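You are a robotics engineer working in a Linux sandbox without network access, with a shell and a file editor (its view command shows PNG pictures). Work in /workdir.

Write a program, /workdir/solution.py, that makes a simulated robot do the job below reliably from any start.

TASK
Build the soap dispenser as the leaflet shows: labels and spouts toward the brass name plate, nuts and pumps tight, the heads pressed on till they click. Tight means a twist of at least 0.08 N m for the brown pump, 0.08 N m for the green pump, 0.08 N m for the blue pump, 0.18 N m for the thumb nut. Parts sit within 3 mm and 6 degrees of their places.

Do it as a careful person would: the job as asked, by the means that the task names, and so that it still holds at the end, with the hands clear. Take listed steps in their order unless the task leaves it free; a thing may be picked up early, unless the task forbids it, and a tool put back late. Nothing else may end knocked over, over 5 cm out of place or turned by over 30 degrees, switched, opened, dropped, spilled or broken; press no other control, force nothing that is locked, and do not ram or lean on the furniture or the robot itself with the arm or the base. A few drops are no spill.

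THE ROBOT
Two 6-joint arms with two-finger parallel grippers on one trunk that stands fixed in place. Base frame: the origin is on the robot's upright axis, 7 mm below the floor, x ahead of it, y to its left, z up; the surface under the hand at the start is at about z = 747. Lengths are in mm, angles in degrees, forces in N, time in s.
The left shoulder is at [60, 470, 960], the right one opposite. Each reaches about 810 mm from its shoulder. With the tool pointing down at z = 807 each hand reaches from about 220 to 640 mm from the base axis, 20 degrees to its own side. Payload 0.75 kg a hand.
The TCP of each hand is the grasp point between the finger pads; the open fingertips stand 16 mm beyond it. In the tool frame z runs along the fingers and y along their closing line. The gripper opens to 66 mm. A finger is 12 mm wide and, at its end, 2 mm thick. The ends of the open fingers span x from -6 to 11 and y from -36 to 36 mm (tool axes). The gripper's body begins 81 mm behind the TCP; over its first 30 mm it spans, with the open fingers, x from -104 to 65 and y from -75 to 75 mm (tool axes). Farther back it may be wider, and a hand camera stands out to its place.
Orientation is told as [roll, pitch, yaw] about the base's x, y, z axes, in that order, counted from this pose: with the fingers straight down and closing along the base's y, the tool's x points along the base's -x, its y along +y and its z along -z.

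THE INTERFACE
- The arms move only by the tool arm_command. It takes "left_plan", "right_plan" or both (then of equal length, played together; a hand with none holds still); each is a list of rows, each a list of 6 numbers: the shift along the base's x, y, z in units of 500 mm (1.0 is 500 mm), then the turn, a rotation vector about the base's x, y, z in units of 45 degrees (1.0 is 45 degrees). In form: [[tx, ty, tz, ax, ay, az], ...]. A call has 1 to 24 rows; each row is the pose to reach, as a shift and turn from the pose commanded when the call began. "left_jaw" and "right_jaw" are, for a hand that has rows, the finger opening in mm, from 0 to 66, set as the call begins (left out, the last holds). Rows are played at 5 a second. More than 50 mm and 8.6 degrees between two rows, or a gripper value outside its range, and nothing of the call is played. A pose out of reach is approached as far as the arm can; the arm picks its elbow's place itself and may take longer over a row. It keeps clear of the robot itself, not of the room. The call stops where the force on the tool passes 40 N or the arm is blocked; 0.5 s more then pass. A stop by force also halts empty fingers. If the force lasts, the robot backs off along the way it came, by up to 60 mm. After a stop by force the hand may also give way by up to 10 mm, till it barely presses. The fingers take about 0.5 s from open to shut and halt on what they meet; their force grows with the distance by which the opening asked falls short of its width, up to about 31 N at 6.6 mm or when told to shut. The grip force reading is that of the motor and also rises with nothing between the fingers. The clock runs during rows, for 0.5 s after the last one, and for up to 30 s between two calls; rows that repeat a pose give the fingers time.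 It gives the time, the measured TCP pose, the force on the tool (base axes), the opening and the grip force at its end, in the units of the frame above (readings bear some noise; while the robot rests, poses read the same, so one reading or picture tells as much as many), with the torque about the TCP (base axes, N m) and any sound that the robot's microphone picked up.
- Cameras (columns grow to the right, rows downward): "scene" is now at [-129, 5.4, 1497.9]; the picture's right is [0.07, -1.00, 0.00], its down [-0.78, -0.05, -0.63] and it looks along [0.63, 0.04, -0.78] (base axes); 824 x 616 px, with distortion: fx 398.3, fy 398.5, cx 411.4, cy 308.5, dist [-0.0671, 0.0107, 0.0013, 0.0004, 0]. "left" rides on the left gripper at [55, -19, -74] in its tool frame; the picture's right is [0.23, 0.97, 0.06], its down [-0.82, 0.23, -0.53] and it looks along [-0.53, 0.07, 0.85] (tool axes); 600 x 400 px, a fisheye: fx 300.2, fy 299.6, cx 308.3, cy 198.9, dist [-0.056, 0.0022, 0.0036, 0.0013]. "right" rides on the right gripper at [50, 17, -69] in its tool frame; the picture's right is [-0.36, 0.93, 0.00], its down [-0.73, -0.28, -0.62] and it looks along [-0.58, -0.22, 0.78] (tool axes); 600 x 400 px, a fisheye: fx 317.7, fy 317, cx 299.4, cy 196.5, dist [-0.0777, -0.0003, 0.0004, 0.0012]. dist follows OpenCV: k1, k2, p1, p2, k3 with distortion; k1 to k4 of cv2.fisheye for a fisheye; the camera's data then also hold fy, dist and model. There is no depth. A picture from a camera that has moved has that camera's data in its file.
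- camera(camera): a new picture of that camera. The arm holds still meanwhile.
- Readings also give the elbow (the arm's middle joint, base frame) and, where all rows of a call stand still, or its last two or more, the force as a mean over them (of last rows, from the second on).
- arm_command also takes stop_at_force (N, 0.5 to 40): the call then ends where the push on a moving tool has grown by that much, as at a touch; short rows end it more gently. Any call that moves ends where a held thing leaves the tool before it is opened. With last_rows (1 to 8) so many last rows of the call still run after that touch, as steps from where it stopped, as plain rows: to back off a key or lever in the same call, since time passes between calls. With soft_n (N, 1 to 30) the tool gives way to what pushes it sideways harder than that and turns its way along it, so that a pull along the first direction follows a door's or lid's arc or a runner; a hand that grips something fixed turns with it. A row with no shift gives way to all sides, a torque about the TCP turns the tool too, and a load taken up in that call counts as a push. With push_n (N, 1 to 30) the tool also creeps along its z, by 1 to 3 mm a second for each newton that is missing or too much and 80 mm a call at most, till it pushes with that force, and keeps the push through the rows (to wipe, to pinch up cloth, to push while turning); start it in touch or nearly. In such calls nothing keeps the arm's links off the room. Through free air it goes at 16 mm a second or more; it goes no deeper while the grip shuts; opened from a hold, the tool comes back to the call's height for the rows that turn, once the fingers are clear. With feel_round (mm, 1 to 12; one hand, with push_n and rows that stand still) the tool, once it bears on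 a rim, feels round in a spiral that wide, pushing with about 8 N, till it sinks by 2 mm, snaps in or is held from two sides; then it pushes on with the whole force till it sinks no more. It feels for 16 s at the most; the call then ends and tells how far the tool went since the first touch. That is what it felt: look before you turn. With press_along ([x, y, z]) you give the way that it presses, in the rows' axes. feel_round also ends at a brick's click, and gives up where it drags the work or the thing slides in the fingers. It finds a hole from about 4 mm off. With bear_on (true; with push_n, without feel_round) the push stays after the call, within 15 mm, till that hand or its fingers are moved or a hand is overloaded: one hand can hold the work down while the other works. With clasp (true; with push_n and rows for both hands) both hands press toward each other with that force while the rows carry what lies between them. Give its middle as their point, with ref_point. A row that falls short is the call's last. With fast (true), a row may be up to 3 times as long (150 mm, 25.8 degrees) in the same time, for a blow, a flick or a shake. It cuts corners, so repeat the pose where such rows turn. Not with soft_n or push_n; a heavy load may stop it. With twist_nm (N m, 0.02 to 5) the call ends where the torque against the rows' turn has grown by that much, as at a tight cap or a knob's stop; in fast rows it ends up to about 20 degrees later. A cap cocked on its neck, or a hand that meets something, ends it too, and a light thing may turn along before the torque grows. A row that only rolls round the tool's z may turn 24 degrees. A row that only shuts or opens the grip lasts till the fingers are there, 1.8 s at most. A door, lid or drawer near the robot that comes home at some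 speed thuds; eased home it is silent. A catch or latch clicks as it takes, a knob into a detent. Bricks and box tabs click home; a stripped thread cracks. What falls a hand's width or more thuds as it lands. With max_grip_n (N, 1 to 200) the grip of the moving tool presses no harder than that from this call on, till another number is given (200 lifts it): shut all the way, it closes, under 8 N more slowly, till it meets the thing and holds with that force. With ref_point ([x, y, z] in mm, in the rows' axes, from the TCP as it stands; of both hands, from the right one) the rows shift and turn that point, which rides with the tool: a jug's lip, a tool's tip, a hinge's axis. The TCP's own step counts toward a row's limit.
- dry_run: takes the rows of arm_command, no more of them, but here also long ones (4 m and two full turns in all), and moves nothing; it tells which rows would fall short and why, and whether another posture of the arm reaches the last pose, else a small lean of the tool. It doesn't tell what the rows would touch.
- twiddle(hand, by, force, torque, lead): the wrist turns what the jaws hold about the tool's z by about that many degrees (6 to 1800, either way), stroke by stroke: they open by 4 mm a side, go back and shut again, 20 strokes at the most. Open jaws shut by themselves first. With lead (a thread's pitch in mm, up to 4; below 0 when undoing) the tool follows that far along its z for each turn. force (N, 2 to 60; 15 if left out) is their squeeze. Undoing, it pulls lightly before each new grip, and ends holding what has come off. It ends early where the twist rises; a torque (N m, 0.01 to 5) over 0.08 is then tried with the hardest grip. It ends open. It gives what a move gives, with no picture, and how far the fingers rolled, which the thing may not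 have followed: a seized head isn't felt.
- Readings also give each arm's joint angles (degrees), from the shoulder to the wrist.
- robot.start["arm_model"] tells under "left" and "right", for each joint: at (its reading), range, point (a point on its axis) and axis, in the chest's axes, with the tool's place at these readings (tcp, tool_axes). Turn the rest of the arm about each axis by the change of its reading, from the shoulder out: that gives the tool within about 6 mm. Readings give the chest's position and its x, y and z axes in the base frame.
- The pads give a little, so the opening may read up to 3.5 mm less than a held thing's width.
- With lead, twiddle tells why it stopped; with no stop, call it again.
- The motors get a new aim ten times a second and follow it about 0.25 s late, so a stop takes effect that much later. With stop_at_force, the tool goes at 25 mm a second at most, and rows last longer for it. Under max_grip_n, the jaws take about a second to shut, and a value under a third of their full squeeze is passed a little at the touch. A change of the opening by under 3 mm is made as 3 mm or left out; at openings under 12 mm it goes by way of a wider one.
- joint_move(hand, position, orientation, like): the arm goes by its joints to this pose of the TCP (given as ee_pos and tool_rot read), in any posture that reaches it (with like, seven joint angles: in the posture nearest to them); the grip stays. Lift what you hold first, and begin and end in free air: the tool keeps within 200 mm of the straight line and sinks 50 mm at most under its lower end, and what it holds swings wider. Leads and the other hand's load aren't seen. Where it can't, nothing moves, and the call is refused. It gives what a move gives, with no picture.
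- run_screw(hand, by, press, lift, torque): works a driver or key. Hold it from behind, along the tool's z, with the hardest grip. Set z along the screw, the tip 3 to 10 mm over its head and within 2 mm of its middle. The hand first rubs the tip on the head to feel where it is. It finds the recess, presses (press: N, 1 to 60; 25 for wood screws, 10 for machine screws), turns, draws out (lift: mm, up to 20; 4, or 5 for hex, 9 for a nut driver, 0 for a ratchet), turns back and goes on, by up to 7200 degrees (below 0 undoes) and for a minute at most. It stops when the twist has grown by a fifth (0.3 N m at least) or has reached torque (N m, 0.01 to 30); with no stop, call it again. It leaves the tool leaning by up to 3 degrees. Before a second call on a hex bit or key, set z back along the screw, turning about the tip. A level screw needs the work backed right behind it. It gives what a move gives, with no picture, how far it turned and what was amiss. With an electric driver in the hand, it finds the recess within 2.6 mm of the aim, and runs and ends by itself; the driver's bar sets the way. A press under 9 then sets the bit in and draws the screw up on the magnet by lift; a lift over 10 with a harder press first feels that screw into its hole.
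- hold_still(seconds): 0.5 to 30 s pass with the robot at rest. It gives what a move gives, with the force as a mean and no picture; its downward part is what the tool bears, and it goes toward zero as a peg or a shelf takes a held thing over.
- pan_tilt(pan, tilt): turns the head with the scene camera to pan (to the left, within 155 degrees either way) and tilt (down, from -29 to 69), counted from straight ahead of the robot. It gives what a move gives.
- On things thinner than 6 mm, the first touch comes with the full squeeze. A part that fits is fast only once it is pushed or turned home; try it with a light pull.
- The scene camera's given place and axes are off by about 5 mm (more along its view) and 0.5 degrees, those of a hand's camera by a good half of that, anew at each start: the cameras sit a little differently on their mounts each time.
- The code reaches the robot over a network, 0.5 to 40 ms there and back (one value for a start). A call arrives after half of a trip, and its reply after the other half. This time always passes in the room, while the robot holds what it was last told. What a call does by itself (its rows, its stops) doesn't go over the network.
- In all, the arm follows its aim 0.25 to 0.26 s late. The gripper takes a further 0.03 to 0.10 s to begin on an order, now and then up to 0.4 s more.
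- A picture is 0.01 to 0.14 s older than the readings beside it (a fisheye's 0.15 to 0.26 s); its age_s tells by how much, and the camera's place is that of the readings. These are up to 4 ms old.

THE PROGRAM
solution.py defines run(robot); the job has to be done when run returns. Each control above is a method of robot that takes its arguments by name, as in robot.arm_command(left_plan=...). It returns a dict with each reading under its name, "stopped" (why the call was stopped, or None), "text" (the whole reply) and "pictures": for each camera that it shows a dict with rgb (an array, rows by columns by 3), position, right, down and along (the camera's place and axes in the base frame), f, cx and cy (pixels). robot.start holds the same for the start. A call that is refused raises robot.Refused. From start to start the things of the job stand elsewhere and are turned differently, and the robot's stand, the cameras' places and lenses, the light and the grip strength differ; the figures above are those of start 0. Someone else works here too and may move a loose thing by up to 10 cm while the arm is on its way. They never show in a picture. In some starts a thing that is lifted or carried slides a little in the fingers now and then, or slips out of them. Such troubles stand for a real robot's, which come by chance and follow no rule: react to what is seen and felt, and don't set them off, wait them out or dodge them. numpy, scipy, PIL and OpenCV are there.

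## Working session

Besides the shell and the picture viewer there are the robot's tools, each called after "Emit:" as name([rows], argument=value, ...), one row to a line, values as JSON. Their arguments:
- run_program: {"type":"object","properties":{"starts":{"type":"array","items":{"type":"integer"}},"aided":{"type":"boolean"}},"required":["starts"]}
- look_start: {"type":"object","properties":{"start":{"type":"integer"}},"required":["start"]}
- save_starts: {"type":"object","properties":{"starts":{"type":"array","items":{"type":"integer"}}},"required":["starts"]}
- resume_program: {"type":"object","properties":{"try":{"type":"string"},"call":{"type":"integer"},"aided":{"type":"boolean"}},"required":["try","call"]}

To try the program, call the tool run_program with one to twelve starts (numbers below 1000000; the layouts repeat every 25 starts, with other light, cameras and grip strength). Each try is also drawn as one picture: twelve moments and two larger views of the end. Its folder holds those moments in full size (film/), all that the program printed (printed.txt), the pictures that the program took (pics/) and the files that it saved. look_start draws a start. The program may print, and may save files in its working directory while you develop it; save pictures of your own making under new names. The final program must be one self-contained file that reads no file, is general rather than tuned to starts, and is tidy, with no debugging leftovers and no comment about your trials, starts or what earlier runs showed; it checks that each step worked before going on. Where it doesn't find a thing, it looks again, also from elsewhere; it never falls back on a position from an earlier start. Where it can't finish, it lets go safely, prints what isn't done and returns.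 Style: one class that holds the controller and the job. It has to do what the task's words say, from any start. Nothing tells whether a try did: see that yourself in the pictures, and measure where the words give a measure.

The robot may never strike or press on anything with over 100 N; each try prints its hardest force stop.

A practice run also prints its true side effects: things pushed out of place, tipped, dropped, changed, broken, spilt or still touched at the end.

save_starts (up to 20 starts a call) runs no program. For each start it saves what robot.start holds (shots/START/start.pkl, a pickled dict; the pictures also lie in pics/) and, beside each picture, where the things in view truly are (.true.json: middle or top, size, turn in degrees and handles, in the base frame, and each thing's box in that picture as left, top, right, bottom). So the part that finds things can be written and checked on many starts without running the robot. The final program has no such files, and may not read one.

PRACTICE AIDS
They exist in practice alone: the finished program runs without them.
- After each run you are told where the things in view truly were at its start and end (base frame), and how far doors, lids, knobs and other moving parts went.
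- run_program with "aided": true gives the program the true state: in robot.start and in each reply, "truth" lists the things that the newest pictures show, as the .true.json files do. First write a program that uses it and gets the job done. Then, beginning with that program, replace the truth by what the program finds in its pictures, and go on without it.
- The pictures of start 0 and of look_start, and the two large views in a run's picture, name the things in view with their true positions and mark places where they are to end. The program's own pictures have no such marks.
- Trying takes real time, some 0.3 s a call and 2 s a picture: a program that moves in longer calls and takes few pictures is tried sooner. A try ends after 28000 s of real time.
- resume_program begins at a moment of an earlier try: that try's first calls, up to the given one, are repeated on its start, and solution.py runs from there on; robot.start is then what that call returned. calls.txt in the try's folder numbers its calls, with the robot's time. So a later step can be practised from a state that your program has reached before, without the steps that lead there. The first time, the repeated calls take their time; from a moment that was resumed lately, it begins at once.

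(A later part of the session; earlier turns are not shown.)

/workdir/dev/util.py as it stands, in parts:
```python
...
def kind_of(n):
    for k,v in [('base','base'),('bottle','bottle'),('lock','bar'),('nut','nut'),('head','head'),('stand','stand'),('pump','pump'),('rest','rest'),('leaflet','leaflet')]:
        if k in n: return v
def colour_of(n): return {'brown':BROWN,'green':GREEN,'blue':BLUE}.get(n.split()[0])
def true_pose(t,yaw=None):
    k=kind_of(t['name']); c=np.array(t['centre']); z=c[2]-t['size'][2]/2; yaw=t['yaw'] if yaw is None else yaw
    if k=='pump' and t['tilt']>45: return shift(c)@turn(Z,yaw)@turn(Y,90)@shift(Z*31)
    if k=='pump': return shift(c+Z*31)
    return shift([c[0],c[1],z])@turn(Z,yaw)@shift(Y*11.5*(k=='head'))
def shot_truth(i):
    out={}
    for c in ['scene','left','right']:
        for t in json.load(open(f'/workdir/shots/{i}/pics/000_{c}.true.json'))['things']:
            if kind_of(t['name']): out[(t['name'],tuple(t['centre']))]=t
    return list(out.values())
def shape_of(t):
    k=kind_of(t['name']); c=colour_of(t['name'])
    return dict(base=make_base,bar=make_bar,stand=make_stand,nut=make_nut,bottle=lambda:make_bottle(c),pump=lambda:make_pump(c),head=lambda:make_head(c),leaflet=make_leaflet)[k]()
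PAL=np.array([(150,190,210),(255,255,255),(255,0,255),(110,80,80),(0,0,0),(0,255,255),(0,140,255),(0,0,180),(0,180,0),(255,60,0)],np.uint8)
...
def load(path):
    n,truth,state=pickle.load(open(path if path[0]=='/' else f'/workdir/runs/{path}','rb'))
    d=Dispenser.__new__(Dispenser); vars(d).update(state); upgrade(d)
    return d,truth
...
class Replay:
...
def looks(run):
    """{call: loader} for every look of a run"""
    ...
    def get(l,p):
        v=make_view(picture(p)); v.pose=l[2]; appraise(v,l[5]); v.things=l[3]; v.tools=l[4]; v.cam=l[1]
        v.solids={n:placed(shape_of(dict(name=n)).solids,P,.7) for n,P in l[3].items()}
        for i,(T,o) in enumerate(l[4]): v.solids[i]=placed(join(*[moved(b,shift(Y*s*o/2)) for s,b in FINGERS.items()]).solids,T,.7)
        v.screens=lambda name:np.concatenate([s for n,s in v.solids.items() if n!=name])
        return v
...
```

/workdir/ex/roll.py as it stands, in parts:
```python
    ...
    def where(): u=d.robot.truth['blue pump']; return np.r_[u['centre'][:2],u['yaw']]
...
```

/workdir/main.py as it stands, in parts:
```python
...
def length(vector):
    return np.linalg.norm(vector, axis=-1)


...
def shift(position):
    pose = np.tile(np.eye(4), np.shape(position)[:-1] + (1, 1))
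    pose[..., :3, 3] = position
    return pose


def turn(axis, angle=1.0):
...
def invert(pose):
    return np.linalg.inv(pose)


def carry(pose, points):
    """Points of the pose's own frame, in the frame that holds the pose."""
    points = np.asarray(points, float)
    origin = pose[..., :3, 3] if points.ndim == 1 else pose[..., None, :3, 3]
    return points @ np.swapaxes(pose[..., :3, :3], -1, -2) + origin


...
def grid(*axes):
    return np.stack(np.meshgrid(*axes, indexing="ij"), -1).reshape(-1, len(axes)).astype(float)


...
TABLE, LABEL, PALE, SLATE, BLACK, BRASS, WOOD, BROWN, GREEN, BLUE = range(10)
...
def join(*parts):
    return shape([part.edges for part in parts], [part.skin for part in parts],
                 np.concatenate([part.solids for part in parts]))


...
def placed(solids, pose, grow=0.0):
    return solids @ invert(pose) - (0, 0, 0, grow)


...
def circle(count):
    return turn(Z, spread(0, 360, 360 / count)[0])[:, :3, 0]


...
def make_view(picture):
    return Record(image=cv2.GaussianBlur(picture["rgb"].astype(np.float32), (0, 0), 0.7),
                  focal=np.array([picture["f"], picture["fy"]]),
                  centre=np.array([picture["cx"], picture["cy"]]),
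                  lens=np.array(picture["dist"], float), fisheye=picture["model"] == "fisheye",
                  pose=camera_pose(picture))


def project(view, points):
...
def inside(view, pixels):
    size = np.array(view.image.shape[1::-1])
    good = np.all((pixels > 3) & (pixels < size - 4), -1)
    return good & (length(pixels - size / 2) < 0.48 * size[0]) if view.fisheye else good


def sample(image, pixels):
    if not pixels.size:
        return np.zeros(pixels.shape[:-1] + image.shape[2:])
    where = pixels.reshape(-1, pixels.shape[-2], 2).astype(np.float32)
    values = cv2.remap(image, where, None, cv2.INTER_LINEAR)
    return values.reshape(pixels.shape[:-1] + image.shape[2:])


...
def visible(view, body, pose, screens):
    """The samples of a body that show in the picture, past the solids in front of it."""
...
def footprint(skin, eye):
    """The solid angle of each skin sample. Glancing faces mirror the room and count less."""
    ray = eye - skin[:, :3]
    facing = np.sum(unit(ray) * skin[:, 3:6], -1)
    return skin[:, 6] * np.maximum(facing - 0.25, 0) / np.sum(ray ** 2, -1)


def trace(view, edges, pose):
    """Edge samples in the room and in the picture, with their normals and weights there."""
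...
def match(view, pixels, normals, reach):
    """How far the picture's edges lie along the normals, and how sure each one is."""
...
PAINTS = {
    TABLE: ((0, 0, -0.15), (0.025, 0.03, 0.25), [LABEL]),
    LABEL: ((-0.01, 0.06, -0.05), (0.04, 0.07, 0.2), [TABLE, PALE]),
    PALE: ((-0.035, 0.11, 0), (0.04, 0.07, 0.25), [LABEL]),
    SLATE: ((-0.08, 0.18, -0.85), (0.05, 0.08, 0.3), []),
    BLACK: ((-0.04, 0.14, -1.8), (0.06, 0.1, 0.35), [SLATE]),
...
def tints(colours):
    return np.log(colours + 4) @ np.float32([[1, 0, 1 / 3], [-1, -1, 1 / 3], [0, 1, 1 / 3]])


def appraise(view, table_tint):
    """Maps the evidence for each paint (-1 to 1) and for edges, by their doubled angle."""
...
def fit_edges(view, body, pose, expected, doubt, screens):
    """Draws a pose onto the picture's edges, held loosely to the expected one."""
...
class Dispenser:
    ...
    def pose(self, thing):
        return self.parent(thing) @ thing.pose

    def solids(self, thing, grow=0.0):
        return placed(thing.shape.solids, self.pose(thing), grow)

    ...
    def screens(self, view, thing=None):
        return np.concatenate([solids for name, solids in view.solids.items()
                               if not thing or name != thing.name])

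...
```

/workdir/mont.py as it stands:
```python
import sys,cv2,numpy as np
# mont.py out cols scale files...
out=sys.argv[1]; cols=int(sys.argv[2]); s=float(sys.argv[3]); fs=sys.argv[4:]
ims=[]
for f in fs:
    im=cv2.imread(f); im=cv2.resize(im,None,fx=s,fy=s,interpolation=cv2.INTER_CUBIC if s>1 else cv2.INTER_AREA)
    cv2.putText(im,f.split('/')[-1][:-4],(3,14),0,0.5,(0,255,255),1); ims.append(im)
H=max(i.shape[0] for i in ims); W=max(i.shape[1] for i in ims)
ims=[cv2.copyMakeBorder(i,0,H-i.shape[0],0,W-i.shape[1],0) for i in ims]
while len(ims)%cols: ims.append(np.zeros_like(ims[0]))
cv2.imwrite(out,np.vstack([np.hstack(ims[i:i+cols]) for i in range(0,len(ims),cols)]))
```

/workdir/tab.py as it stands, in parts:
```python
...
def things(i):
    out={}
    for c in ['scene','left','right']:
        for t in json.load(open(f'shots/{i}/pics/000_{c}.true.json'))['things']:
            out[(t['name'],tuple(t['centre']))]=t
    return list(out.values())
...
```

```bash
cd /workdir; ./sm 039
```

```text
== 039_start27 [1244] VERDICT 12 done worst [1.5 2.06]  0
 1 [903] the brown head isn't where it was | confirm<come_over<press_home<install
 2 [995] the blue head isn't where it was | confirm<come_over<press_home<install
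 5 [1032] the blue head didn't click | press_home<install
== 039_start28 [1008] VERDICT 12 done worst [1.56 4.18] gH:[-0.35 0.29 -0. 0. 4.18] 0
 1 [787] the brown head isn't where it was | confirm<grasp<pick<relay<set_aside<fetch<mount<install
== 039_start30  2
 1 [303] the first nut has slid in the fingers | check_hold<fetch<mount<install
 1 [658] the right arm was stopped: stopped in row 5 (right hand): the held thing left the tool | swing<glide<settle<line_up<mount<install
 1 [699] the left arm was stopped: stopped in row 5 (left hand): the force on the tool passed its limit at 49 N (the readings are from after the stop) | swing<glide<settl
 1 [765] the brown pump is nowhere to be seen | find<read_mark<fetch<mount<install
 1 [782] the brown pump isn't where it was | confirm<grasp<pick<relay<set_aside<fetch<mount<install
 1 [798] the left arm was stopped: stopped in row 7 (left hand): the held thing left the tool | swing<follow_route<travel<relay<set_aside<fetch<mount<install
 1 [817] the left arm was stopped: stopped in row 14 (left hand): the arm was blocked (hand on something outside) | swing<follow_route<travel<inspect<examine<find<read_ma
 1 [897] the left arm was stopped: stopped in row 8 (left hand): the held thing left the tool | swing<follow_route<travel<relay<set_aside<fetch<mount<install
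 1 [922] the brown pump has slid in the fingers | check_hold<fetch<mount<install
 4 [924] the brown pump can't be moved | set_aside<recover
 1 Trouble: the brown pump can't be moved	Traceback (most recent call last):
== 039_start31 [921] VERDICT 0 done worst [0 0]  0
 9 [104] the pump stand is nowhere to be seen | find<survey
== 039_start32 [976] VERDICT 11 done worst [2.03 1.94]  0
 1 [587] the brown pump isn't where it was | confirm<grasp<pick<fetch<mount<install
== 039_start33 [1239] VERDICT 12 done worst [1.42 2.29]  0
 1 [350] the second nut isn't where it was | confirm<grasp<pick<relay<set_aside<fetch<mount<install
 1 [547] the brown pump won't go in | mount<install
 1 [646] the brown pump has slid in the fingers | check_hold<line_up<mount<install
 1 [971] the brown head isn't where it was | confirm<grasp<pick<fetch<mount<install
 1 [1006] the brown head has slid in the fingers | check_hold<line_up<mount<install
== 039_start35 [1065] VERDICT 9 done worst [1.45 1.77]  0
 1 [679] the right arm was stopped: stopped in row 4 (right hand): the force on the tool passed its limit at 41 N (the readings are from after the stop) | swing<glide<set
 1 [843] the brown head isn't where it was | confirm<come_over<press_home<install
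 8 [1036] the brown head can't be moved | set_aside<fetch<mount<install
== 039_start41 [1172] VERDICT 12 done worst [1.61 3.1 ]  0
 1 [101] the green pump isn't where it was | confirm<grasp<pick<relay<set_aside<clear_way<place_base
== 039_start42 [923] VERDICT 12 done worst [1.67 3.42]  0
 1 [101] the brown head isn't where it was | confirm<grasp<pick<relay<set_aside<clear_way<place_base
== 039_start47 [1027] VERDICT 12 done worst [1.23 2.08]  0
== 039_start49 [1044] VERDICT 11 done worst [2.17 2.62]  0
 1 [164] the left arm was stopped: stopped in row 5 (left hand): the held thing left the tool | swing<glide<pick<relay<set_aside<fetch<mount<install
 1 [532] the brown pump isn't where it was | confirm<grasp<pick<fetch<mount<install
 1 [692] the grip missed the green pump | shut<tighten<install
== 039_start61 [1029] VERDICT 12 done worst [1.35 2.19]  0
```

```bash
cd /workdir && ./lg 039_start31 0 104 | grep -e 'pump stand' -e scene | head -24 | cut -c1-170; python mont.py v/a.png 3 0.6 $(ls runs/039_start31/o/*.jpg | sed -n '1p;8p;9p;10p;11p;12p')
```

```text
[5] scene lf:82 base:74 bar:54 rB:78 gB:69 bB:74 rP:65 gP:68 rH:72 gH:68 bH:77 1N:90 2N:87
[28] seek pump stand [ 559. -272. 739.] [60 29 48 0 0]
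[44] scene lf:83 base:79 bar:53 rB:78 gB:65 bB:75 rP:63 gP:67 rH:69 gH:69 bH:75 1N:90 2N:87
[61] scene lf:83 base:78 bar:53 rB:79 gB:67 bB:75 rP:63 gP:67 bP:7 rH:69 gH:68 bH:75 1N:90 2N:87
[77] scene lf:82 base:79 bar:53 rB:78 gB:66 bB:74 rP:63 gP:67 bP:8 rH:71 gH:68 bH:76 1N:90 2N:87
[95] scene lf:83 base:79 bar:55 rB:77 gB:69 bB:74 rP:62 gP:67 bP:8 rH:72 gH:68 bH:76 1N:90 2N:87
Trouble: the pump stand is nowhere to be seen
```

View /workdir/v/a.png

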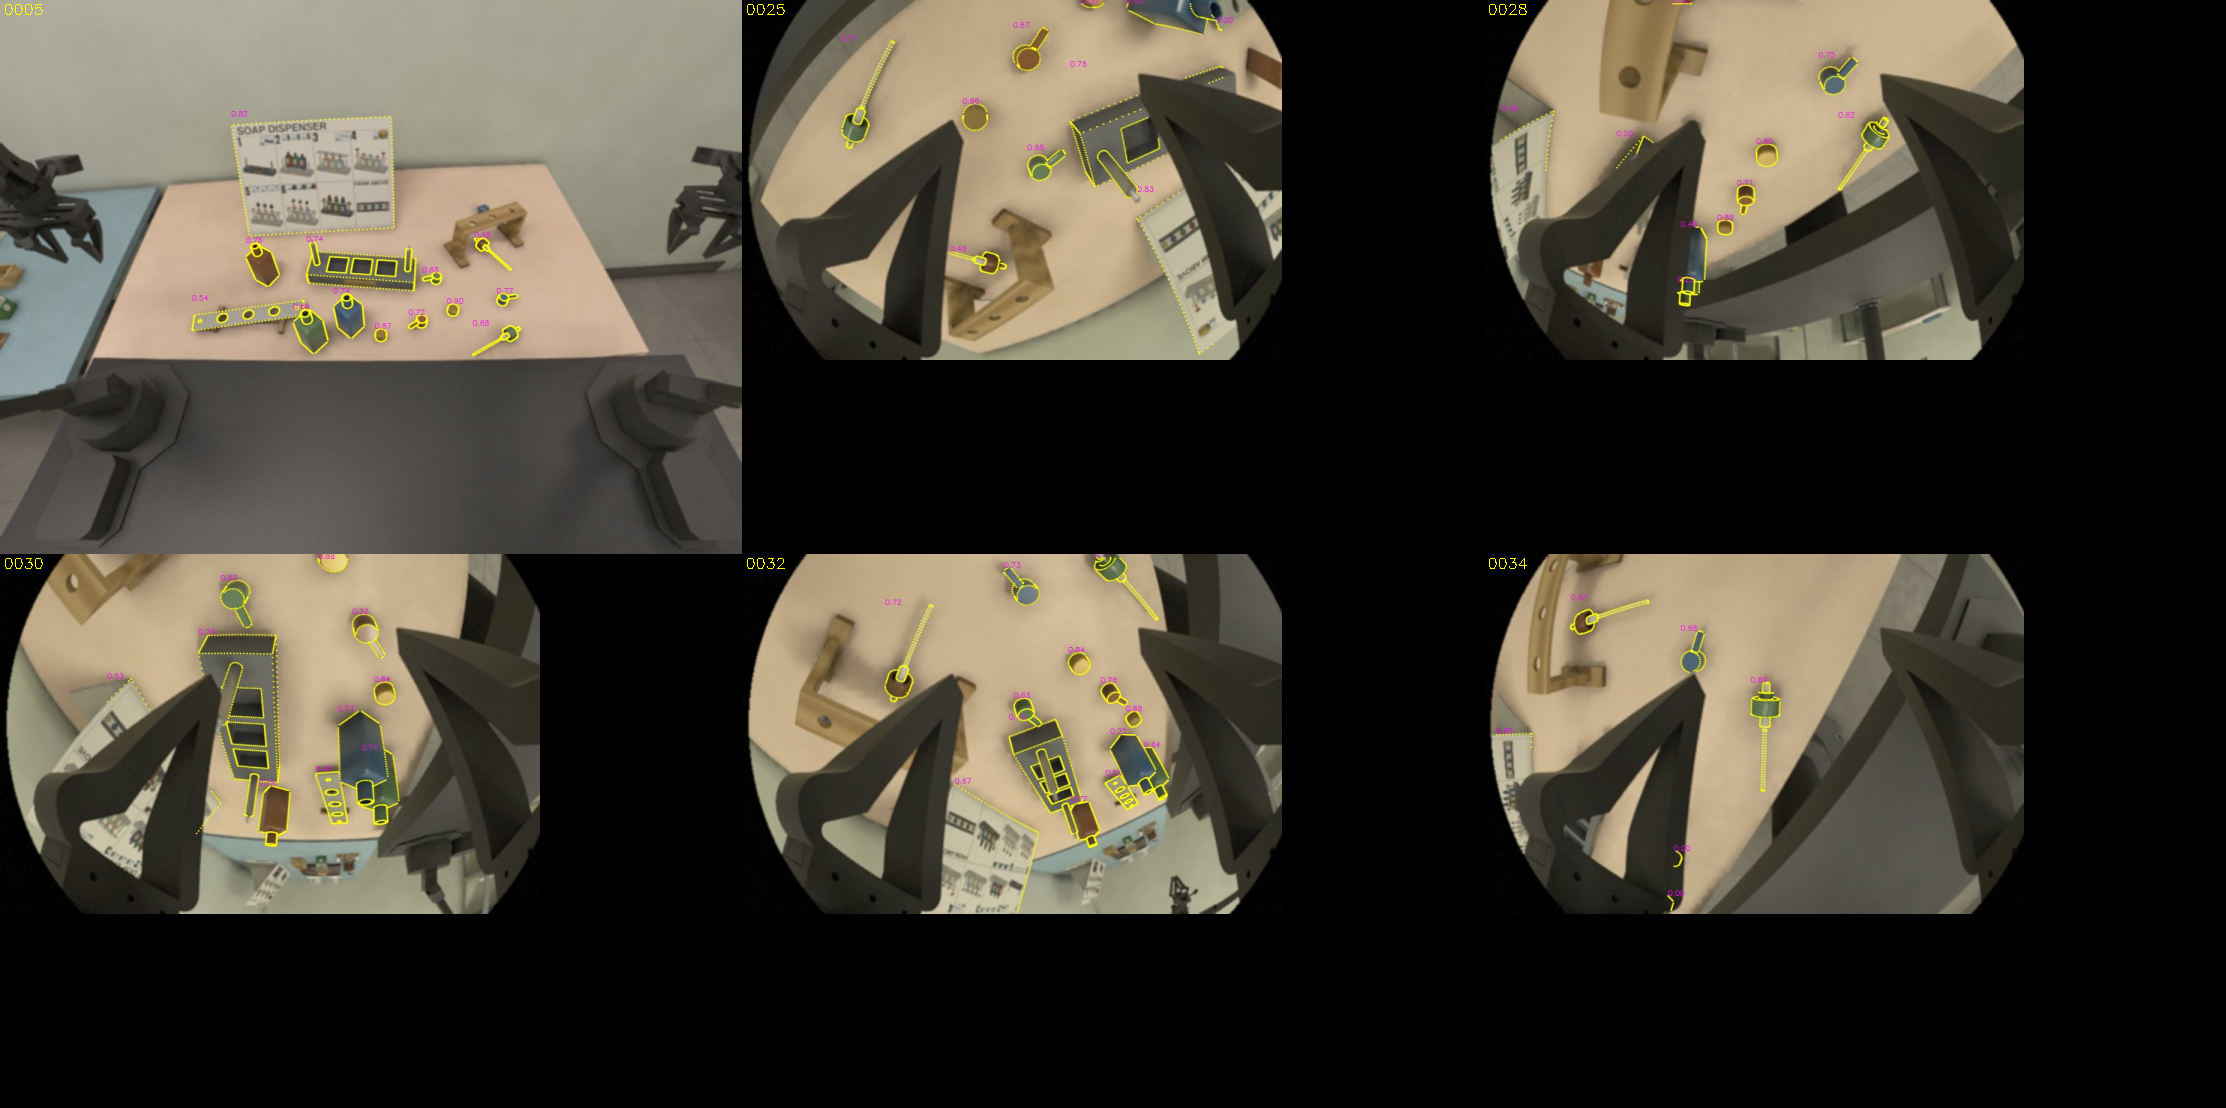

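Emit:
save_starts(starts=[31,1000,1001,1002,1003,1004,1005,1006,1007,1008,1009,1010,1011,1012,1013,1014,1015,1016,1017,1018])

```text
shots/31: start.pkl, pics/000_scene.true.json, pics/000_right.true.json, pics/000_left.true.json
shots/1000: start.pkl, pics/000_scene.true.json, pics/000_right.true.json, pics/000_left.true.json
shots/1001: start.pkl, pics/000_scene.true.json, pics/000_right.true.json, pics/000_left.true.json
shots/1002: start.pkl, pics/000_scene.true.json, pics/000_right.true.json, pics/000_left.true.json
shots/1003: start.pkl, pics/000_scene.true.json, pics/000_right.true.json, pics/000_left.true.json
shots/1004: start.pkl, pics/000_scene.true.json, pics/000_right.true.json, pics/000_left.true.json
shots/1005: start.pkl, pics/000_scene.true.json, pics/000_right.true.json, pics/000_left.true.json
shots/1006: start.pkl, pics/000_scene.true.json, pics/000_right.true.json, pics/000_left.true.json
shots/1007: start.pkl, pics/000_scene.true.json, pics/000_right.true.json, pics/000_left.true.json
shots/1008: start.pkl, pics/000_scene.true.json, pics/000_right.true.json, pics/000_left.true.json
shots/1009: start.pkl, pics/000_scene.true.json, pics/000_right.true.json, pics/000_left.true.json
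shots/1010: start.pkl, pics/000_scene.true.json, pics/000_right.true.json, pics/000_left.true.json
shots/1011: start.pkl, pics/000_scene.true.json, pics/000_right.true.json, pics/000_left.true.json
shots/1012: start.pkl, pics/000_scene.true.json, pics/000_right.true.json, pics/000_left.true.json
shots/1013: start.pkl, pics/000_scene.true.json, pics/000_right.true.json, pics/000_left.true.json
shots/1014: start.pkl, pics/000_scene.true.json, pics/000_right.true.json, pics/000_left.true.json
shots/1015: start.pkl, pics/000_scene.true.json, pics/000_right.true.json, pics/000_left.true.json
shots/1016: start.pkl, pics/000_scene.true.json, pics/000_right.true.json, pics/000_left.true.json
shots/1017: start.pkl, pics/000_scene.true.json, pics/000_right.true.json, pics/000_left.true.json
shots/1018: start.pkl, pics/000_scene.true.json, pics/000_right.true.json, pics/000_left.true.json
```

```bash
cd /workdir && ls shots | wc -l; ls shots | sort -n | tr '\n' ' '; ls dev; df -h . | tail -1
```

```text
48
0 1 2 3 4 5 6 7 8 9 10 11 12 13 14 15 16 17 18 19 20 21 22 23 24 25 26 27 31 1000 1001 1002 1003 1004 1005 1006 1007 1008 1009 1010 1011 1012 1013 1014 1015 1016 1017 1018 __pycache__
ba.py
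ba_g.py
calls.py
cams.pkl
col.pkl
col.py
col2.py
dims.py
dry.py
ed.py
ff.py
fin.json
fin_out.json
fit.py
fr.py
geo.py
kin.py
kin2.py
models.py
moves.py
par.json
plot.py
rob.py
shotcams.pkl
t1.py
t10.py
t11.py
t12.py
t13.py
t14.py
t15.py
t15b.py
t16.py
t17.py
t18.py
t19.py
t2.py
t20.py
t21.py
t22.py
t23.py
t24.py
t25.py
t26.py
t27.py
t28.py
t29.py
t3.py
t30.py
t31.py
t32.py
t33.py
t34.py
t35.py
t4.py
t5.py
t6.py
t7.py
t8.py
t9.py
util.py
wrap.py
/dev/vda        252G   12G   70G  15% /
```

Emit:
save_starts(starts=[1019,1020,1021,1022,1023,1024,1025,1026,1027,1028,1029,1030,1031,1032,1033,1034,1035,1036,1037,1038])

```text
shots/1019: start.pkl, pics/000_scene.true.json, pics/000_right.true.json, pics/000_left.true.json
shots/1020: start.pkl, pics/000_scene.true.json, pics/000_right.true.json, pics/000_left.true.json
shots/1021: start.pkl, pics/000_scene.true.json, pics/000_right.true.json, pics/000_left.true.json
shots/1022: start.pkl, pics/000_scene.true.json, pics/000_right.true.json, pics/000_left.true.json
shots/1023: start.pkl, pics/000_scene.true.json, pics/000_right.true.json, pics/000_left.true.json
shots/1024: start.pkl, pics/000_scene.true.json, pics/000_right.true.json, pics/000_left.true.json
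shots/1025: start.pkl, pics/000_scene.true.json, pics/000_right.true.json, pics/000_left.true.json
shots/1026: start.pkl, pics/000_scene.true.json, pics/000_right.true.json, pics/000_left.true.json
shots/1027: start.pkl, pics/000_scene.true.json, pics/000_right.true.json, pics/000_left.true.json
shots/1028: start.pkl, pics/000_scene.true.json, pics/000_right.true.json, pics/000_left.true.json
shots/1029: start.pkl, pics/000_scene.true.json, pics/000_right.true.json, pics/000_left.true.json
shots/1030: start.pkl, pics/000_scene.true.json, pics/000_right.true.json, pics/000_left.true.json
shots/1031: start.pkl, pics/000_scene.true.json, pics/000_right.true.json, pics/000_left.true.json
shots/1032: start.pkl, pics/000_scene.true.json, pics/000_right.true.json, pics/000_left.true.json
shots/1033: start.pkl, pics/000_scene.true.json, pics/000_right.true.json, pics/000_left.true.json
shots/1034: start.pkl, pics/000_scene.true.json, pics/000_right.true.json, pics/000_left.true.json
shots/1035: start.pkl, pics/000_scene.true.json, pics/000_right.true.json, pics/000_left.true.json
shots/1036: start.pkl, pics/000_scene.true.json, pics/000_right.true.json, pics/000_left.true.json
shots/1037: start.pkl, pics/000_scene.true.json, pics/000_right.true.json, pics/000_left.true.json
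shots/1038: start.pkl, pics/000_scene.true.json, pics/000_right.true.json, pics/000_left.true.json
```

Emit:
save_starts(starts=[1039,1040,1041,1042,1043,1044,1045,1046,1047,1048,1049,1050,1051,1052,1053,1054,1055,1056,1057,1058])

```text
shots/1039: start.pkl, pics/000_scene.true.json, pics/000_right.true.json, pics/000_left.true.json
shots/1040: start.pkl, pics/000_scene.true.json, pics/000_right.true.json, pics/000_left.true.json
shots/1041: start.pkl, pics/000_scene.true.json, pics/000_right.true.json, pics/000_left.true.json
shots/1042: start.pkl, pics/000_scene.true.json, pics/000_right.true.json, pics/000_left.true.json
shots/1043: start.pkl, pics/000_scene.true.json, pics/000_right.true.json, pics/000_left.true.json
shots/1044: start.pkl, pics/000_scene.true.json, pics/000_right.true.json, pics/000_left.true.json
shots/1045: start.pkl, pics/000_scene.true.json, pics/000_right.true.json, pics/000_left.true.json
shots/1046: start.pkl, pics/000_scene.true.json, pics/000_right.true.json, pics/000_left.true.json
shots/1047: start.pkl, pics/000_scene.true.json, pics/000_right.true.json, pics/000_left.true.json
shots/1048: start.pkl, pics/000_scene.true.json, pics/000_right.true.json, pics/000_left.true.json
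shots/1049: start.pkl, pics/000_scene.true.json, pics/000_right.true.json, pics/000_left.true.json
shots/1050: start.pkl, pics/000_scene.true.json, pics/000_right.true.json, pics/000_left.true.json
shots/1051: start.pkl, pics/000_scene.true.json, pics/000_right.true.json, pics/000_left.true.json
shots/1052: start.pkl, pics/000_scene.true.json, pics/000_right.true.json, pics/000_left.true.json
shots/1053: start.pkl, pics/000_scene.true.json, pics/000_right.true.json, pics/000_left.true.json
shots/1054: start.pkl, pics/000_scene.true.json, pics/000_right.true.json, pics/000_left.true.json
shots/1055: start.pkl, pics/000_scene.true.json, pics/000_right.true.json, pics/000_left.true.json
shots/1056: start.pkl, pics/000_scene.true.json, pics/000_right.true.json, pics/000_left.true.json
shots/1057: start.pkl, pics/000_scene.true.json, pics/000_right.true.json, pics/000_left.true.json
shots/1058: start.pkl, pics/000_scene.true.json, pics/000_right.true.json, pics/000_left.true.json
```

```bash
cd /workdir && cat > dev/col3.py <<'E'
# per start: median tint of each thing's main paint in the scene picture, against the table
from util import *
R={}
for i in sorted(int(x) for x in os.listdir('/workdir/shots') if x.isdigit()):
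    st=pickle.load(open(f'/workdir/shots/{i}/start.pkl','rb')); v=make_view(st['pictures']['scene'])
    T=[t for t in shot_truth(i) if kind_of(t['name']) not in('rest','leaflet')]
    zt=np.median([t['centre'][2]-t['size'][2]/2 for t in T if kind_of(t['name']) in('bottle','base','nut')])
    sp=grid(range(230,720,14),range(-520,520,14),[zt]); sp=sp[inside(v,project(v,sp))]
    tn=tints(sample(v.image,project(v,sp))); tab=np.median(tn[tn[:,2]>=np.percentile(tn[:,2],50)],0); appraise(v,tab)
    S=[(t,shape_of(t),true_pose(t)) for t in T]; R[i]={'table':tab}
    dk=grid(range(-50,150,14),range(-250,250,14),[833]); R[i]['deck']=np.median(tints(sample(v.image,project(v,dk))),0)-tab
    for t,b,P in S:
        scr=np.concatenate([placed(b2.solids,P2,.7) for t2,b2,P2 in S if t2 is not t]); k=kind_of(t['name'])
        paint=colour_of(t['name']) or dict(base=SLATE,bar=PALE,nut=BRASS,stand=WOOD)[k]
        def edge(P):
            part=visible(v,b,P,scr); _,px,nm,w=trace(v,part.edges,P)
            return np.average(match(v,px,nm,.8)[1],weights=w) if w.sum()>5 else 0
        best=max([fit_edges(v,b,shift(o)@P,P,np.diag([8,8,1,.1,.1,1])**2,scr) for o in grid((-6,0,6),(-6,0,6),[0])],key=lambda s:edge(s.pose))
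        sk=best.part.skin; sk=sk[sk[:,7]==paint]
        if edge(best.pose)<.45 or len(sk)<10: continue
        c=tints(sample(v.image,project(v,carry(best.pose,sk[:,:3]))))-tab
        w=footprint(sk,carry(invert(best.pose),v.pose[:3,3])); c=c[np.random.choice(len(c),300,p=w/w.sum())]
        if np.mean(c[:,2]<-1.25)<.3 or paint==SLATE: R[i][t['name']]=np.median(c,0)
pickle.dump(R,open('col3.pkl','wb'))
E
cd dev; time python col3.py; cat > col4.py <<'E'
from util import *
R=pickle.load(open('col3.pkl','rb')); np.set_printoptions(precision=3)
for n in sorted({n for r in R.values() for n in r}):
    I=[i for i in R if n in R[i]]; A=np.array([R[i][n] for i in I]); D=np.array([R[i]['deck'] for i in I])
    print(f'{n:16}',len(A),'med',np.median(A,0),'sd',A.std(0),'vs deck sd',(A-D).std(0),'lo',np.percentile(A,2,0),'hi',np.percentile(A,98,0), R[31].get(n))
E
python col4.py
```

```text
blue bottle      80 med [-0.261  0.388 -0.732] sd [0.058 0.081 0.095] vs deck sd [0.047 0.051 0.083] lo [-0.404  0.253 -0.925] hi [-0.176  0.522 -0.577] [-0.42   0.405 -0.88 ]
blue pump        45 med [ 0.     0.011 -0.087] sd [0.014 0.027 0.155] vs deck sd [0.03  0.054 0.176] lo [-0.021 -0.012 -0.551] hi [ 0.047  0.072 -0.007] None
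blue pump head   84 med [-0.246  0.361 -0.608] sd [0.04  0.064 0.098] vs deck sd [0.038 0.04  0.078] lo [-0.323  0.239 -0.774] hi [-0.16   0.492 -0.425] [-0.303  0.346 -0.667]
brown bottle     75 med [ 0.335 -0.282 -0.924] sd [0.068 0.098 0.11 ] vs deck sd [0.066 0.103 0.092] lo [ 0.146 -0.473 -1.139] hi [ 0.432 -0.072 -0.732] [ 0.268 -0.265 -1.071]
brown pump       60 med [-0.001  0.01  -0.11 ] sd [0.013 0.024 0.113] vs deck sd [0.033 0.053 0.121] lo [-0.017 -0.031 -0.444] hi [0.031 0.078 0.031] None
brown pump head  86 med [ 0.29  -0.199 -0.754] sd [0.053 0.073 0.108] vs deck sd [0.044 0.08  0.085] lo [ 0.19  -0.366 -1.014] hi [ 0.388 -0.072 -0.616] [ 0.272 -0.286 -0.842]
deck             88 med [-0.059  0.189 -0.971] sd [0.034 0.057 0.086] vs deck sd [0. 0. 0.] lo [-0.124  0.087 -1.134] hi [-0.002  0.316 -0.795] [-0.138  0.16  -1.127]
dispenser base   87 med [-0.074  0.182 -0.65 ] sd [0.033 0.055 0.088] vs deck sd [0.007 0.009 0.084] lo [-0.144  0.077 -0.811] hi [-0.018  0.303 -0.437] [-0.153  0.145 -0.933]
green bottle     87 med [-0.257 -0.159 -0.751] sd [0.054 0.06  0.097] vs deck sd [0.049 0.043 0.074] lo [-0.355 -0.265 -0.929] hi [-0.112 -0.018 -0.584] [-0.379 -0.196 -0.941]
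green pump       57 med [-0.001  0.01  -0.072] sd [0.031 0.039 0.099] vs deck sd [0.044 0.055 0.134] lo [-0.021 -0.092 -0.313] hi [0.106 0.108 0.015] [-0.002  0.01  -0.149]
green pump head  86 med [-0.225 -0.127 -0.583] sd [0.046 0.056 0.11 ] vs deck sd [0.043 0.044 0.103] lo [-0.308 -0.203 -0.824] hi [-0.13  -0.015 -0.399] [-0.258 -0.164 -0.687]
lock bar         87 med [-0.053  0.129  0.01 ] sd [0.032 0.055 0.085] vs deck sd [0.008 0.01  0.053] lo [-0.12   0.037 -0.167] hi [-0.007  0.258  0.175] [-0.144  0.084 -0.153]
pump stand       65 med [ 0.192 -0.192 -0.545] sd [0.031 0.064 0.128] vs deck sd [0.025 0.058 0.103] lo [ 0.133 -0.305 -0.829] hi [ 0.239 -0.077 -0.344] [ 0.1   -0.283 -0.716]
table            88 med [ 0.063 -0.21   4.984] sd [0.064 0.079 0.127] vs deck sd [0.089 0.126 0.179] lo [-0.048 -0.403  4.739] hi [ 0.199 -0.097  5.265] [ 0.19  -0.205  5.06 ]
thumb nut        88 med [ 0.144 -0.488 -0.556] sd [0.037 0.088 0.099] vs deck sd [0.027 0.088 0.074] lo [ 0.069 -0.679 -0.729] hi [ 0.214 -0.339 -0.345] [ 0.087 -0.571 -0.678]
real	4m20.848s
user	6m29.968s
sys	0m0.410s
```

```bash
cd /workdir/dev && cat > col5.py <<'E'
from util import *
R=pickle.load(open('col3.pkl','rb')); np.set_printoptions(precision=2)
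G=np.array([-0.059,0.189,-0.971])
for n in ['blue bottle','blue pump head','brown bottle','brown pump head','green bottle','green pump head','dispenser base','lock bar','pump stand','thumb nut']:
    p=colour_of(n) or dict(base=SLATE,bar=PALE,nut=BRASS,stand=WOOD)[kind_of(n)]
    for use in (0,1):
        M=[]
        for i,r in R.items():
            if n not in r: continue
            d={q:length((r[n]-m-(q!=TABLE)*use*(r['deck']-G))/s) for q,(m,s,_) in PAINTS.items()}
            riv=min([q for q in d if q!=p and q not in PAINTS[p][2]],key=d.get)
            M.append((round(float(min(d[riv],5)-d[p]),1),i,riv))
        print(f'{n:16}',use,sorted(M)[:5])
E
python col5.py
```

```text
blue bottle      0 [(0.4, 1019, 3), (0.8, 19, 3), (0.9, 1022, 3), (0.9, 1042, 3), (1.1, 1014, 3)]
blue bottle      1 [(0.3, 1025, 3), (0.5, 1011, 3), (0.5, 1019, 3), (0.8, 1022, 3), (0.9, 1014, 3)]
blue pump head   0 [(0.3, 1026, 3), (0.5, 4, 3), (1.1, 15, 3), (1.2, 1040, 3), (1.3, 1003, 3)]
blue pump head   1 [(0.4, 1026, 3), (0.7, 1, 3), (0.9, 4, 3), (1.3, 1003, 3), (1.3, 1047, 3)]
brown bottle     0 [(-0.9, 1024, 3), (0.1, 24, 5), (0.8, 1058, 5), (1.0, 1011, 5), (1.3, 1002, 5)]
brown bottle     1 [(-1.0, 1024, 3), (0.2, 24, 5), (0.7, 1011, 5), (1.0, 1013, 5), (1.0, 1056, 5)]
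brown pump head  0 [(0.2, 12, 5), (0.2, 1036, 5), (0.4, 11, 5), (0.4, 1025, 5), (0.6, 1058, 5)]
brown pump head  1 [(-0.1, 11, 5), (0.3, 12, 5), (0.7, 1003, 5), (0.7, 1011, 5), (0.7, 1036, 5)]
green bottle     0 [(-0.1, 1052, 3), (0.1, 27, 3), (0.8, 1008, 3), (2.4, 1027, 3), (2.5, 1020, 3)]
green bottle     1 [(-1.1, 27, 3), (1.7, 1002, 3), (2.5, 1052, 3), (2.9, 1040, 3), (3.1, 1027, 3)]
green pump head  0 [(-3.2, 1047, 3), (1.5, 1032, 3), (1.6, 1052, 3), (1.8, 1006, 3), (1.8, 1028, 3)]
green pump head  1 [(-3.0, 1047, 3), (2.0, 16, 3), (2.4, 1037, 7), (2.5, 27, 3), (2.6, 1026, 3)]
dispenser base   0 [(0.4, 10, 9), (0.6, 1048, 9), (0.6, 1052, 9), (0.8, 1043, 9), (0.9, 1008, 9)]
dispenser base   1 [(0.5, 1048, 2), (1.2, 0, 2), (1.3, 1022, 2), (1.4, 16, 2), (1.4, 1039, 2)]
lock bar         0 [(0.1, 31, 3), (0.2, 1004, 3), (0.7, 1051, 3), (0.8, 1035, 3), (0.8, 1048, 3)]
lock bar         1 [(1.4, 1032, 3), (1.9, 7, 3), (1.9, 15, 3), (1.9, 26, 3), (1.9, 1004, 3)]
pump stand       0 [(-0.2, 1021, 5), (0.1, 31, 5), (0.4, 9, 5), (0.5, 3, 5), (0.5, 1005, 5)]
pump stand       1 [(-0.4, 14, 5), (0.1, 11, 5), (0.4, 1021, 5), (0.7, 1031, 5), (0.8, 1005, 5)]
thumb nut        0 [(-0.0, 1023, 7), (0.2, 5, 6), (0.3, 1008, 6), (0.3, 1053, 6), (0.4, 1027, 7)]
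thumb nut        1 [(0.3, 5, 6), (0.3, 23, 6), (0.3, 1018, 6), (0.4, 1009, 6), (0.4, 1040, 6)]
```

```bash
cd /workdir/dev && cat > col6.py <<'E'
from util import *
out=[]
for r in sorted(glob.glob('/workdir/runs/03[569]_start*')):
    r=os.path.basename(r); L=looks(r); K=sorted(L)[:14]; last=L[K[-1]]().things
    if 'pump stand' not in last: last['pump stand']=shift([559,-272,739])@turn(Z,-66)
    for n in K:
        v=L[n]()
        raw=pickle.load(open(f'/workdir/runs/{r}/looks.pkl','rb')) 
        f=open(f'/workdir/runs/{r}/looks.pkl','rb')
        while (l:=pickle.load(f))[0]!=n: pass
        tab=l[5]
        if v.cam=='scene':
            dk=grid(range(-50,150,14),range(-250,250,14),[833]); grey=np.median(tints(sample(v.image,project(v,dk))),0)-tab
        for nm,P in last.items():
            k=kind_of(nm)
            if k=='leaflet': continue
            b=shape_of(dict(name=nm)); paint=colour_of(nm) or dict(base=SLATE,bar=PALE,nut=BRASS,stand=WOOD)[k]
            scr=np.concatenate([placed(shape_of(dict(name=m)).solids,Q,.7) for m,Q in last.items() if m!=nm]+[v.solids[0],v.solids[1]]) if 0 else v.screens(nm)
            P=v.things.get(nm,P); s=fit_edges(v,b,P,P,np.diag([2,2,1,.1,.1,1])**2,scr)
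            _,px,nr,w=trace(v,s.part.edges,s.pose)
            if w.sum()<12 or s.share<.5 or np.average(match(v,px,nr,.8)[1],weights=w)<.55: continue
            sk=s.part.skin; sk=sk[sk[:,7]==paint]
            if len(sk)<10: continue
            c=tints(sample(v.image,project(v,carry(s.pose,sk[:,:3]))))-tab
            w=footprint(sk,carry(invert(s.pose),v.pose[:3,3]))
            out.append((r,n,v.cam,nm,paint,grey,c[np.random.choice(len(c),60,p=w/w.sum())]))
pickle.dump(out,open('col6.pkl','wb')); print(len(out))
E
time python col6.py; cat > col7.py <<'E'
from util import *
O=pickle.load(open('col6.pkl','rb')); G=np.array([-0.059,0.189,-0.971])
im=np.full((900,1500,3),255,np.uint8)
pa=lambda c:(int(380+c[0]*550),int(380-c[1]*480)); pb=lambda c:(int(1400+c[2]*330),int(380-c[1]*480))
for r,n,cam,nm,p,g,c in O:
    m=np.median(c,0)-(g-G)
    for f in pa,pb: cv2.circle(im,f(m),1+('head' in nm),[int(x*.85) for x in PAL[p]],-1)
for p,(m,s,_) in PAINTS.items():
    cv2.ellipse(im,pa(m),(int(2*s[0]*550),int(2*s[1]*480)),0,0,360,[int(x*.6) for x in PAL[p]]); cv2.ellipse(im,pb(m),(int(2*s[2]*330),int(2*s[1]*480)),0,0,360,[int(x*.6) for x in PAL[p]])
cv2.imwrite('/workdir/v/a.png',im)
E
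python col7.py
```

```text
3616
real	2m53.169s
user	4m53.481s
sys	0m1.636s
```

View /workdir/v/a.png

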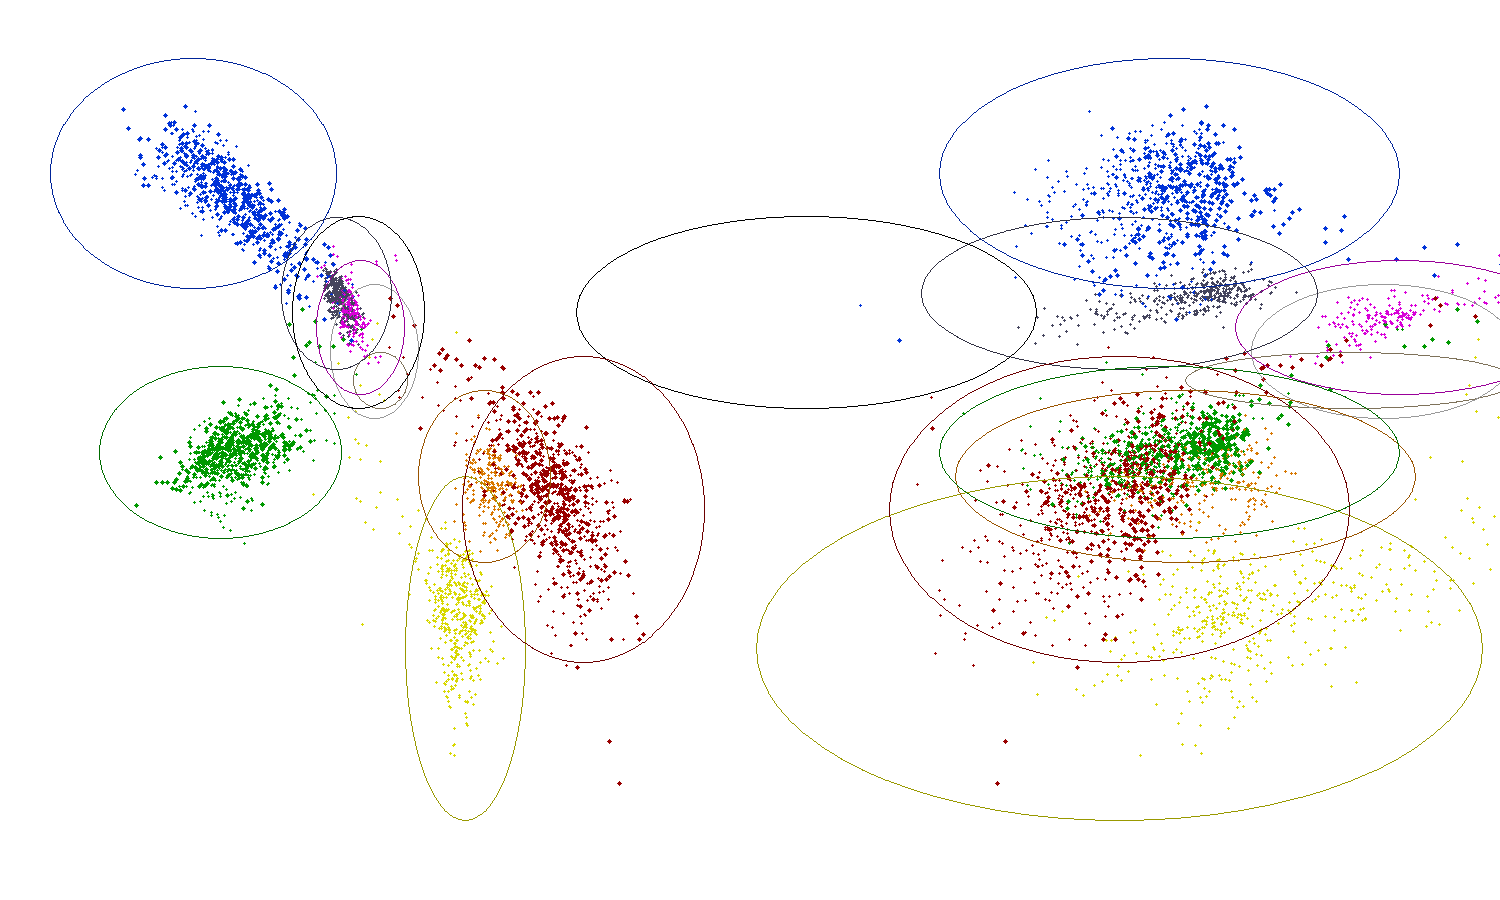

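```bash
cd /workdir/dev && cat > col8.py <<'E'
from util import *
O=pickle.load(open('col6.pkl','rb')); G=np.array([-0.059,0.189,-0.971]); names='TABLE LABEL PALE SLATE BLACK BRASS WOOD BROWN GREEN BLUE'.split()
C=np.array([o[6] for o in O]); g=np.array([o[5] for o in O])[:,None]; P=np.array([o[4] for o in O]); key=np.array([o[0]+o[3] for o in O])
def ev(PA,off):
    D=np.array([length((C-m-(q!=TABLE)*off)/s) for q,(m,s,_) in PA.items()]); E=[]
    for p,(_,_,akin) in PA.items():
        E.append(np.clip(np.minimum(D[[q for q in PA if q!=p and q not in akin]].min(0),5)-D[p],-1,1))
    E=np.array(E); gl=(C[...,2]>-.35)&(D[0]>2.5); E[SLATE:]=np.maximum(E[SLATE:],np.where(gl,.15,-1)); E=E.mean(-1)
    for p in (PALE,SLATE,BRASS,WOOD,BROWN,GREEN,BLUE):
        per=lambda q:np.array([np.median(E[q][key==k]) for k in set(key[P==p])])
        print(f'{names[p]:6} views 2/10/50%',np.percentile(E[p][P==p],[2,10,50]),'things worst',np.sort(per(p))[:3],' '.join(f'{names[q]}:{per(q).max():.2f}' for q in range(10) if q!=p and per(q).max()>-.3))
ev(PAINTS,0); print(); ev(PAINTS,g-G); print()
N={
    TABLE: ((0, 0, -0.15), (0.025, 0.03, 0.25), [LABEL]),
    LABEL: ((0.05, -0.13, 0.92), (0.04, 0.07, 0.2), [TABLE, PALE]),
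    PALE: ((0.015, -0.07, 0.97), (0.04, 0.07, 0.25), [LABEL]),
    SLATE: ((-0.015, -0.02, 0.2), (0.035, 0.06, 0.3), []),
    BLACK: ((0.02, -0.05, -0.83), (0.06, 0.1, 0.35), [SLATE]),
    BRASS: ((0.2, -0.71, 0.25), (0.055, 0.18, 0.55), []),
    WOOD: ((0.26, -0.38, 0.32), (0.05, 0.09, 0.35), [BROWN, BRASS]),
    BROWN: ((0.4, -0.42, 0.12), (0.11, 0.17, 0.35), [WOOD]),
    GREEN: ((-0.21, -0.33, 0.3), (0.11, 0.09, 0.35), []),
    BLUE: ((-0.24, 0.2, 0.27), (0.12, 0.13, 0.35), []),
}
ev(N,g)
E
python col8.py
```

```text
PALE   views 2/10/50% [0.19 0.53 0.97] things worst [0.16 0.67 0.72] LABEL:1.00 SLATE:0.16 BLACK:0.15 BRASS:0.15 WOOD:0.15 BROWN:0.15 GREEN:0.15 BLUE:0.15
SLATE  views 2/10/50% [0.18 0.44 0.81] things worst [0.38 0.51 0.53] BLACK:-0.09
BRASS  views 2/10/50% [0.11 0.42 0.81] things worst [0.22 0.27 0.3 ] SLATE:0.11 BLACK:0.11 WOOD:0.13 BROWN:0.11 GREEN:0.15 BLUE:0.11
WOOD   views 2/10/50% [-0.08  0.36  0.83] things worst [-0.11  0.19  0.38] BRASS:0.11 BROWN:0.91
BROWN  views 2/10/50% [0.05 0.41 0.78] things worst [0.06 0.15 0.2 ] WOOD:0.96
GREEN  views 2/10/50% [0.31 0.73 0.97] things worst [-0.22  0.31  0.71] LABEL:1.00 PALE:0.35 SLATE:-0.22 BLACK:-0.22 BRASS:-0.22 WOOD:-0.22 BROWN:-0.22 BLUE:-0.22
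BLUE   views 2/10/50% [-0.28  0.16  0.65] things worst [-0.03  0.2   0.23] SLATE:-0.07

PALE   views 2/10/50% [0.52 0.76 0.99] things worst [0.71 0.8  0.82] LABEL:1.00 SLATE:0.15 BLACK:0.15 BRASS:0.15 WOOD:0.15 BROWN:0.15 GREEN:0.15 BLUE:0.15
SLATE  views 2/10/50% [0.35 0.61 0.88] things worst [0.62 0.69 0.71] BLACK:0.10
BRASS  views 2/10/50% [0.15 0.47 0.81] things worst [0.39 0.41 0.48] SLATE:0.11 BLACK:0.11 WOOD:0.14 BROWN:0.11 GREEN:0.11 BLUE:0.11
WOOD   views 2/10/50% [-0.05  0.37  0.84] things worst [0.01 0.06 0.12] BRASS:0.12 BROWN:0.71
BROWN  views 2/10/50% [0.07 0.43 0.79] things worst [0.19 0.24 0.33] WOOD:0.93
GREEN  views 2/10/50% [0.3  0.71 0.96] things worst [-0.22  0.31  0.68] LABEL:1.00 PALE:0.40 SLATE:-0.22 BLACK:-0.22 BRASS:-0.22 WOOD:-0.22 BROWN:-0.22 BLUE:-0.22
BLUE   views 2/10/50% [-0.26  0.15  0.63] things worst [-0.02  0.04  0.18] SLATE:-0.13

PALE   views 2/10/50% [0.46 0.72 0.98] things worst [0.66 0.78 0.8 ] LABEL:1.00 SLATE:0.15 BLACK:0.15 BRASS:0.15 WOOD:0.15 BROWN:0.15 GREEN:0.15 BLUE:0.15
SLATE  views 2/10/50% [0.21 0.47 0.81] things worst [0.57 0.57 0.61] BLACK:-0.06
BRASS  views 2/10/50% [0.16 0.63 0.93] things worst [0.57 0.57 0.64] SLATE:0.11 BLACK:0.11 WOOD:1.00 BROWN:0.12 GREEN:0.11 BLUE:0.11
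WOOD   views 2/10/50% [0.79 0.9  0.99] things worst [0.9  0.93 0.93] BRASS:0.45 BROWN:0.77
BROWN  views 2/10/50% [0.15 0.49 0.83] things worst [0.29 0.29 0.43] WOOD:0.97
GREEN  views 2/10/50% [0.33 0.74 0.97] things worst [-0.22  0.32  0.71] LABEL:1.00 PALE:0.37 SLATE:-0.22 BLACK:-0.22 BRASS:-0.22 WOOD:-0.22 BROWN:-0.22 BLUE:-0.22
BLUE   views 2/10/50% [-0.1   0.29  0.72] things worst [0.2  0.28 0.29] 
```

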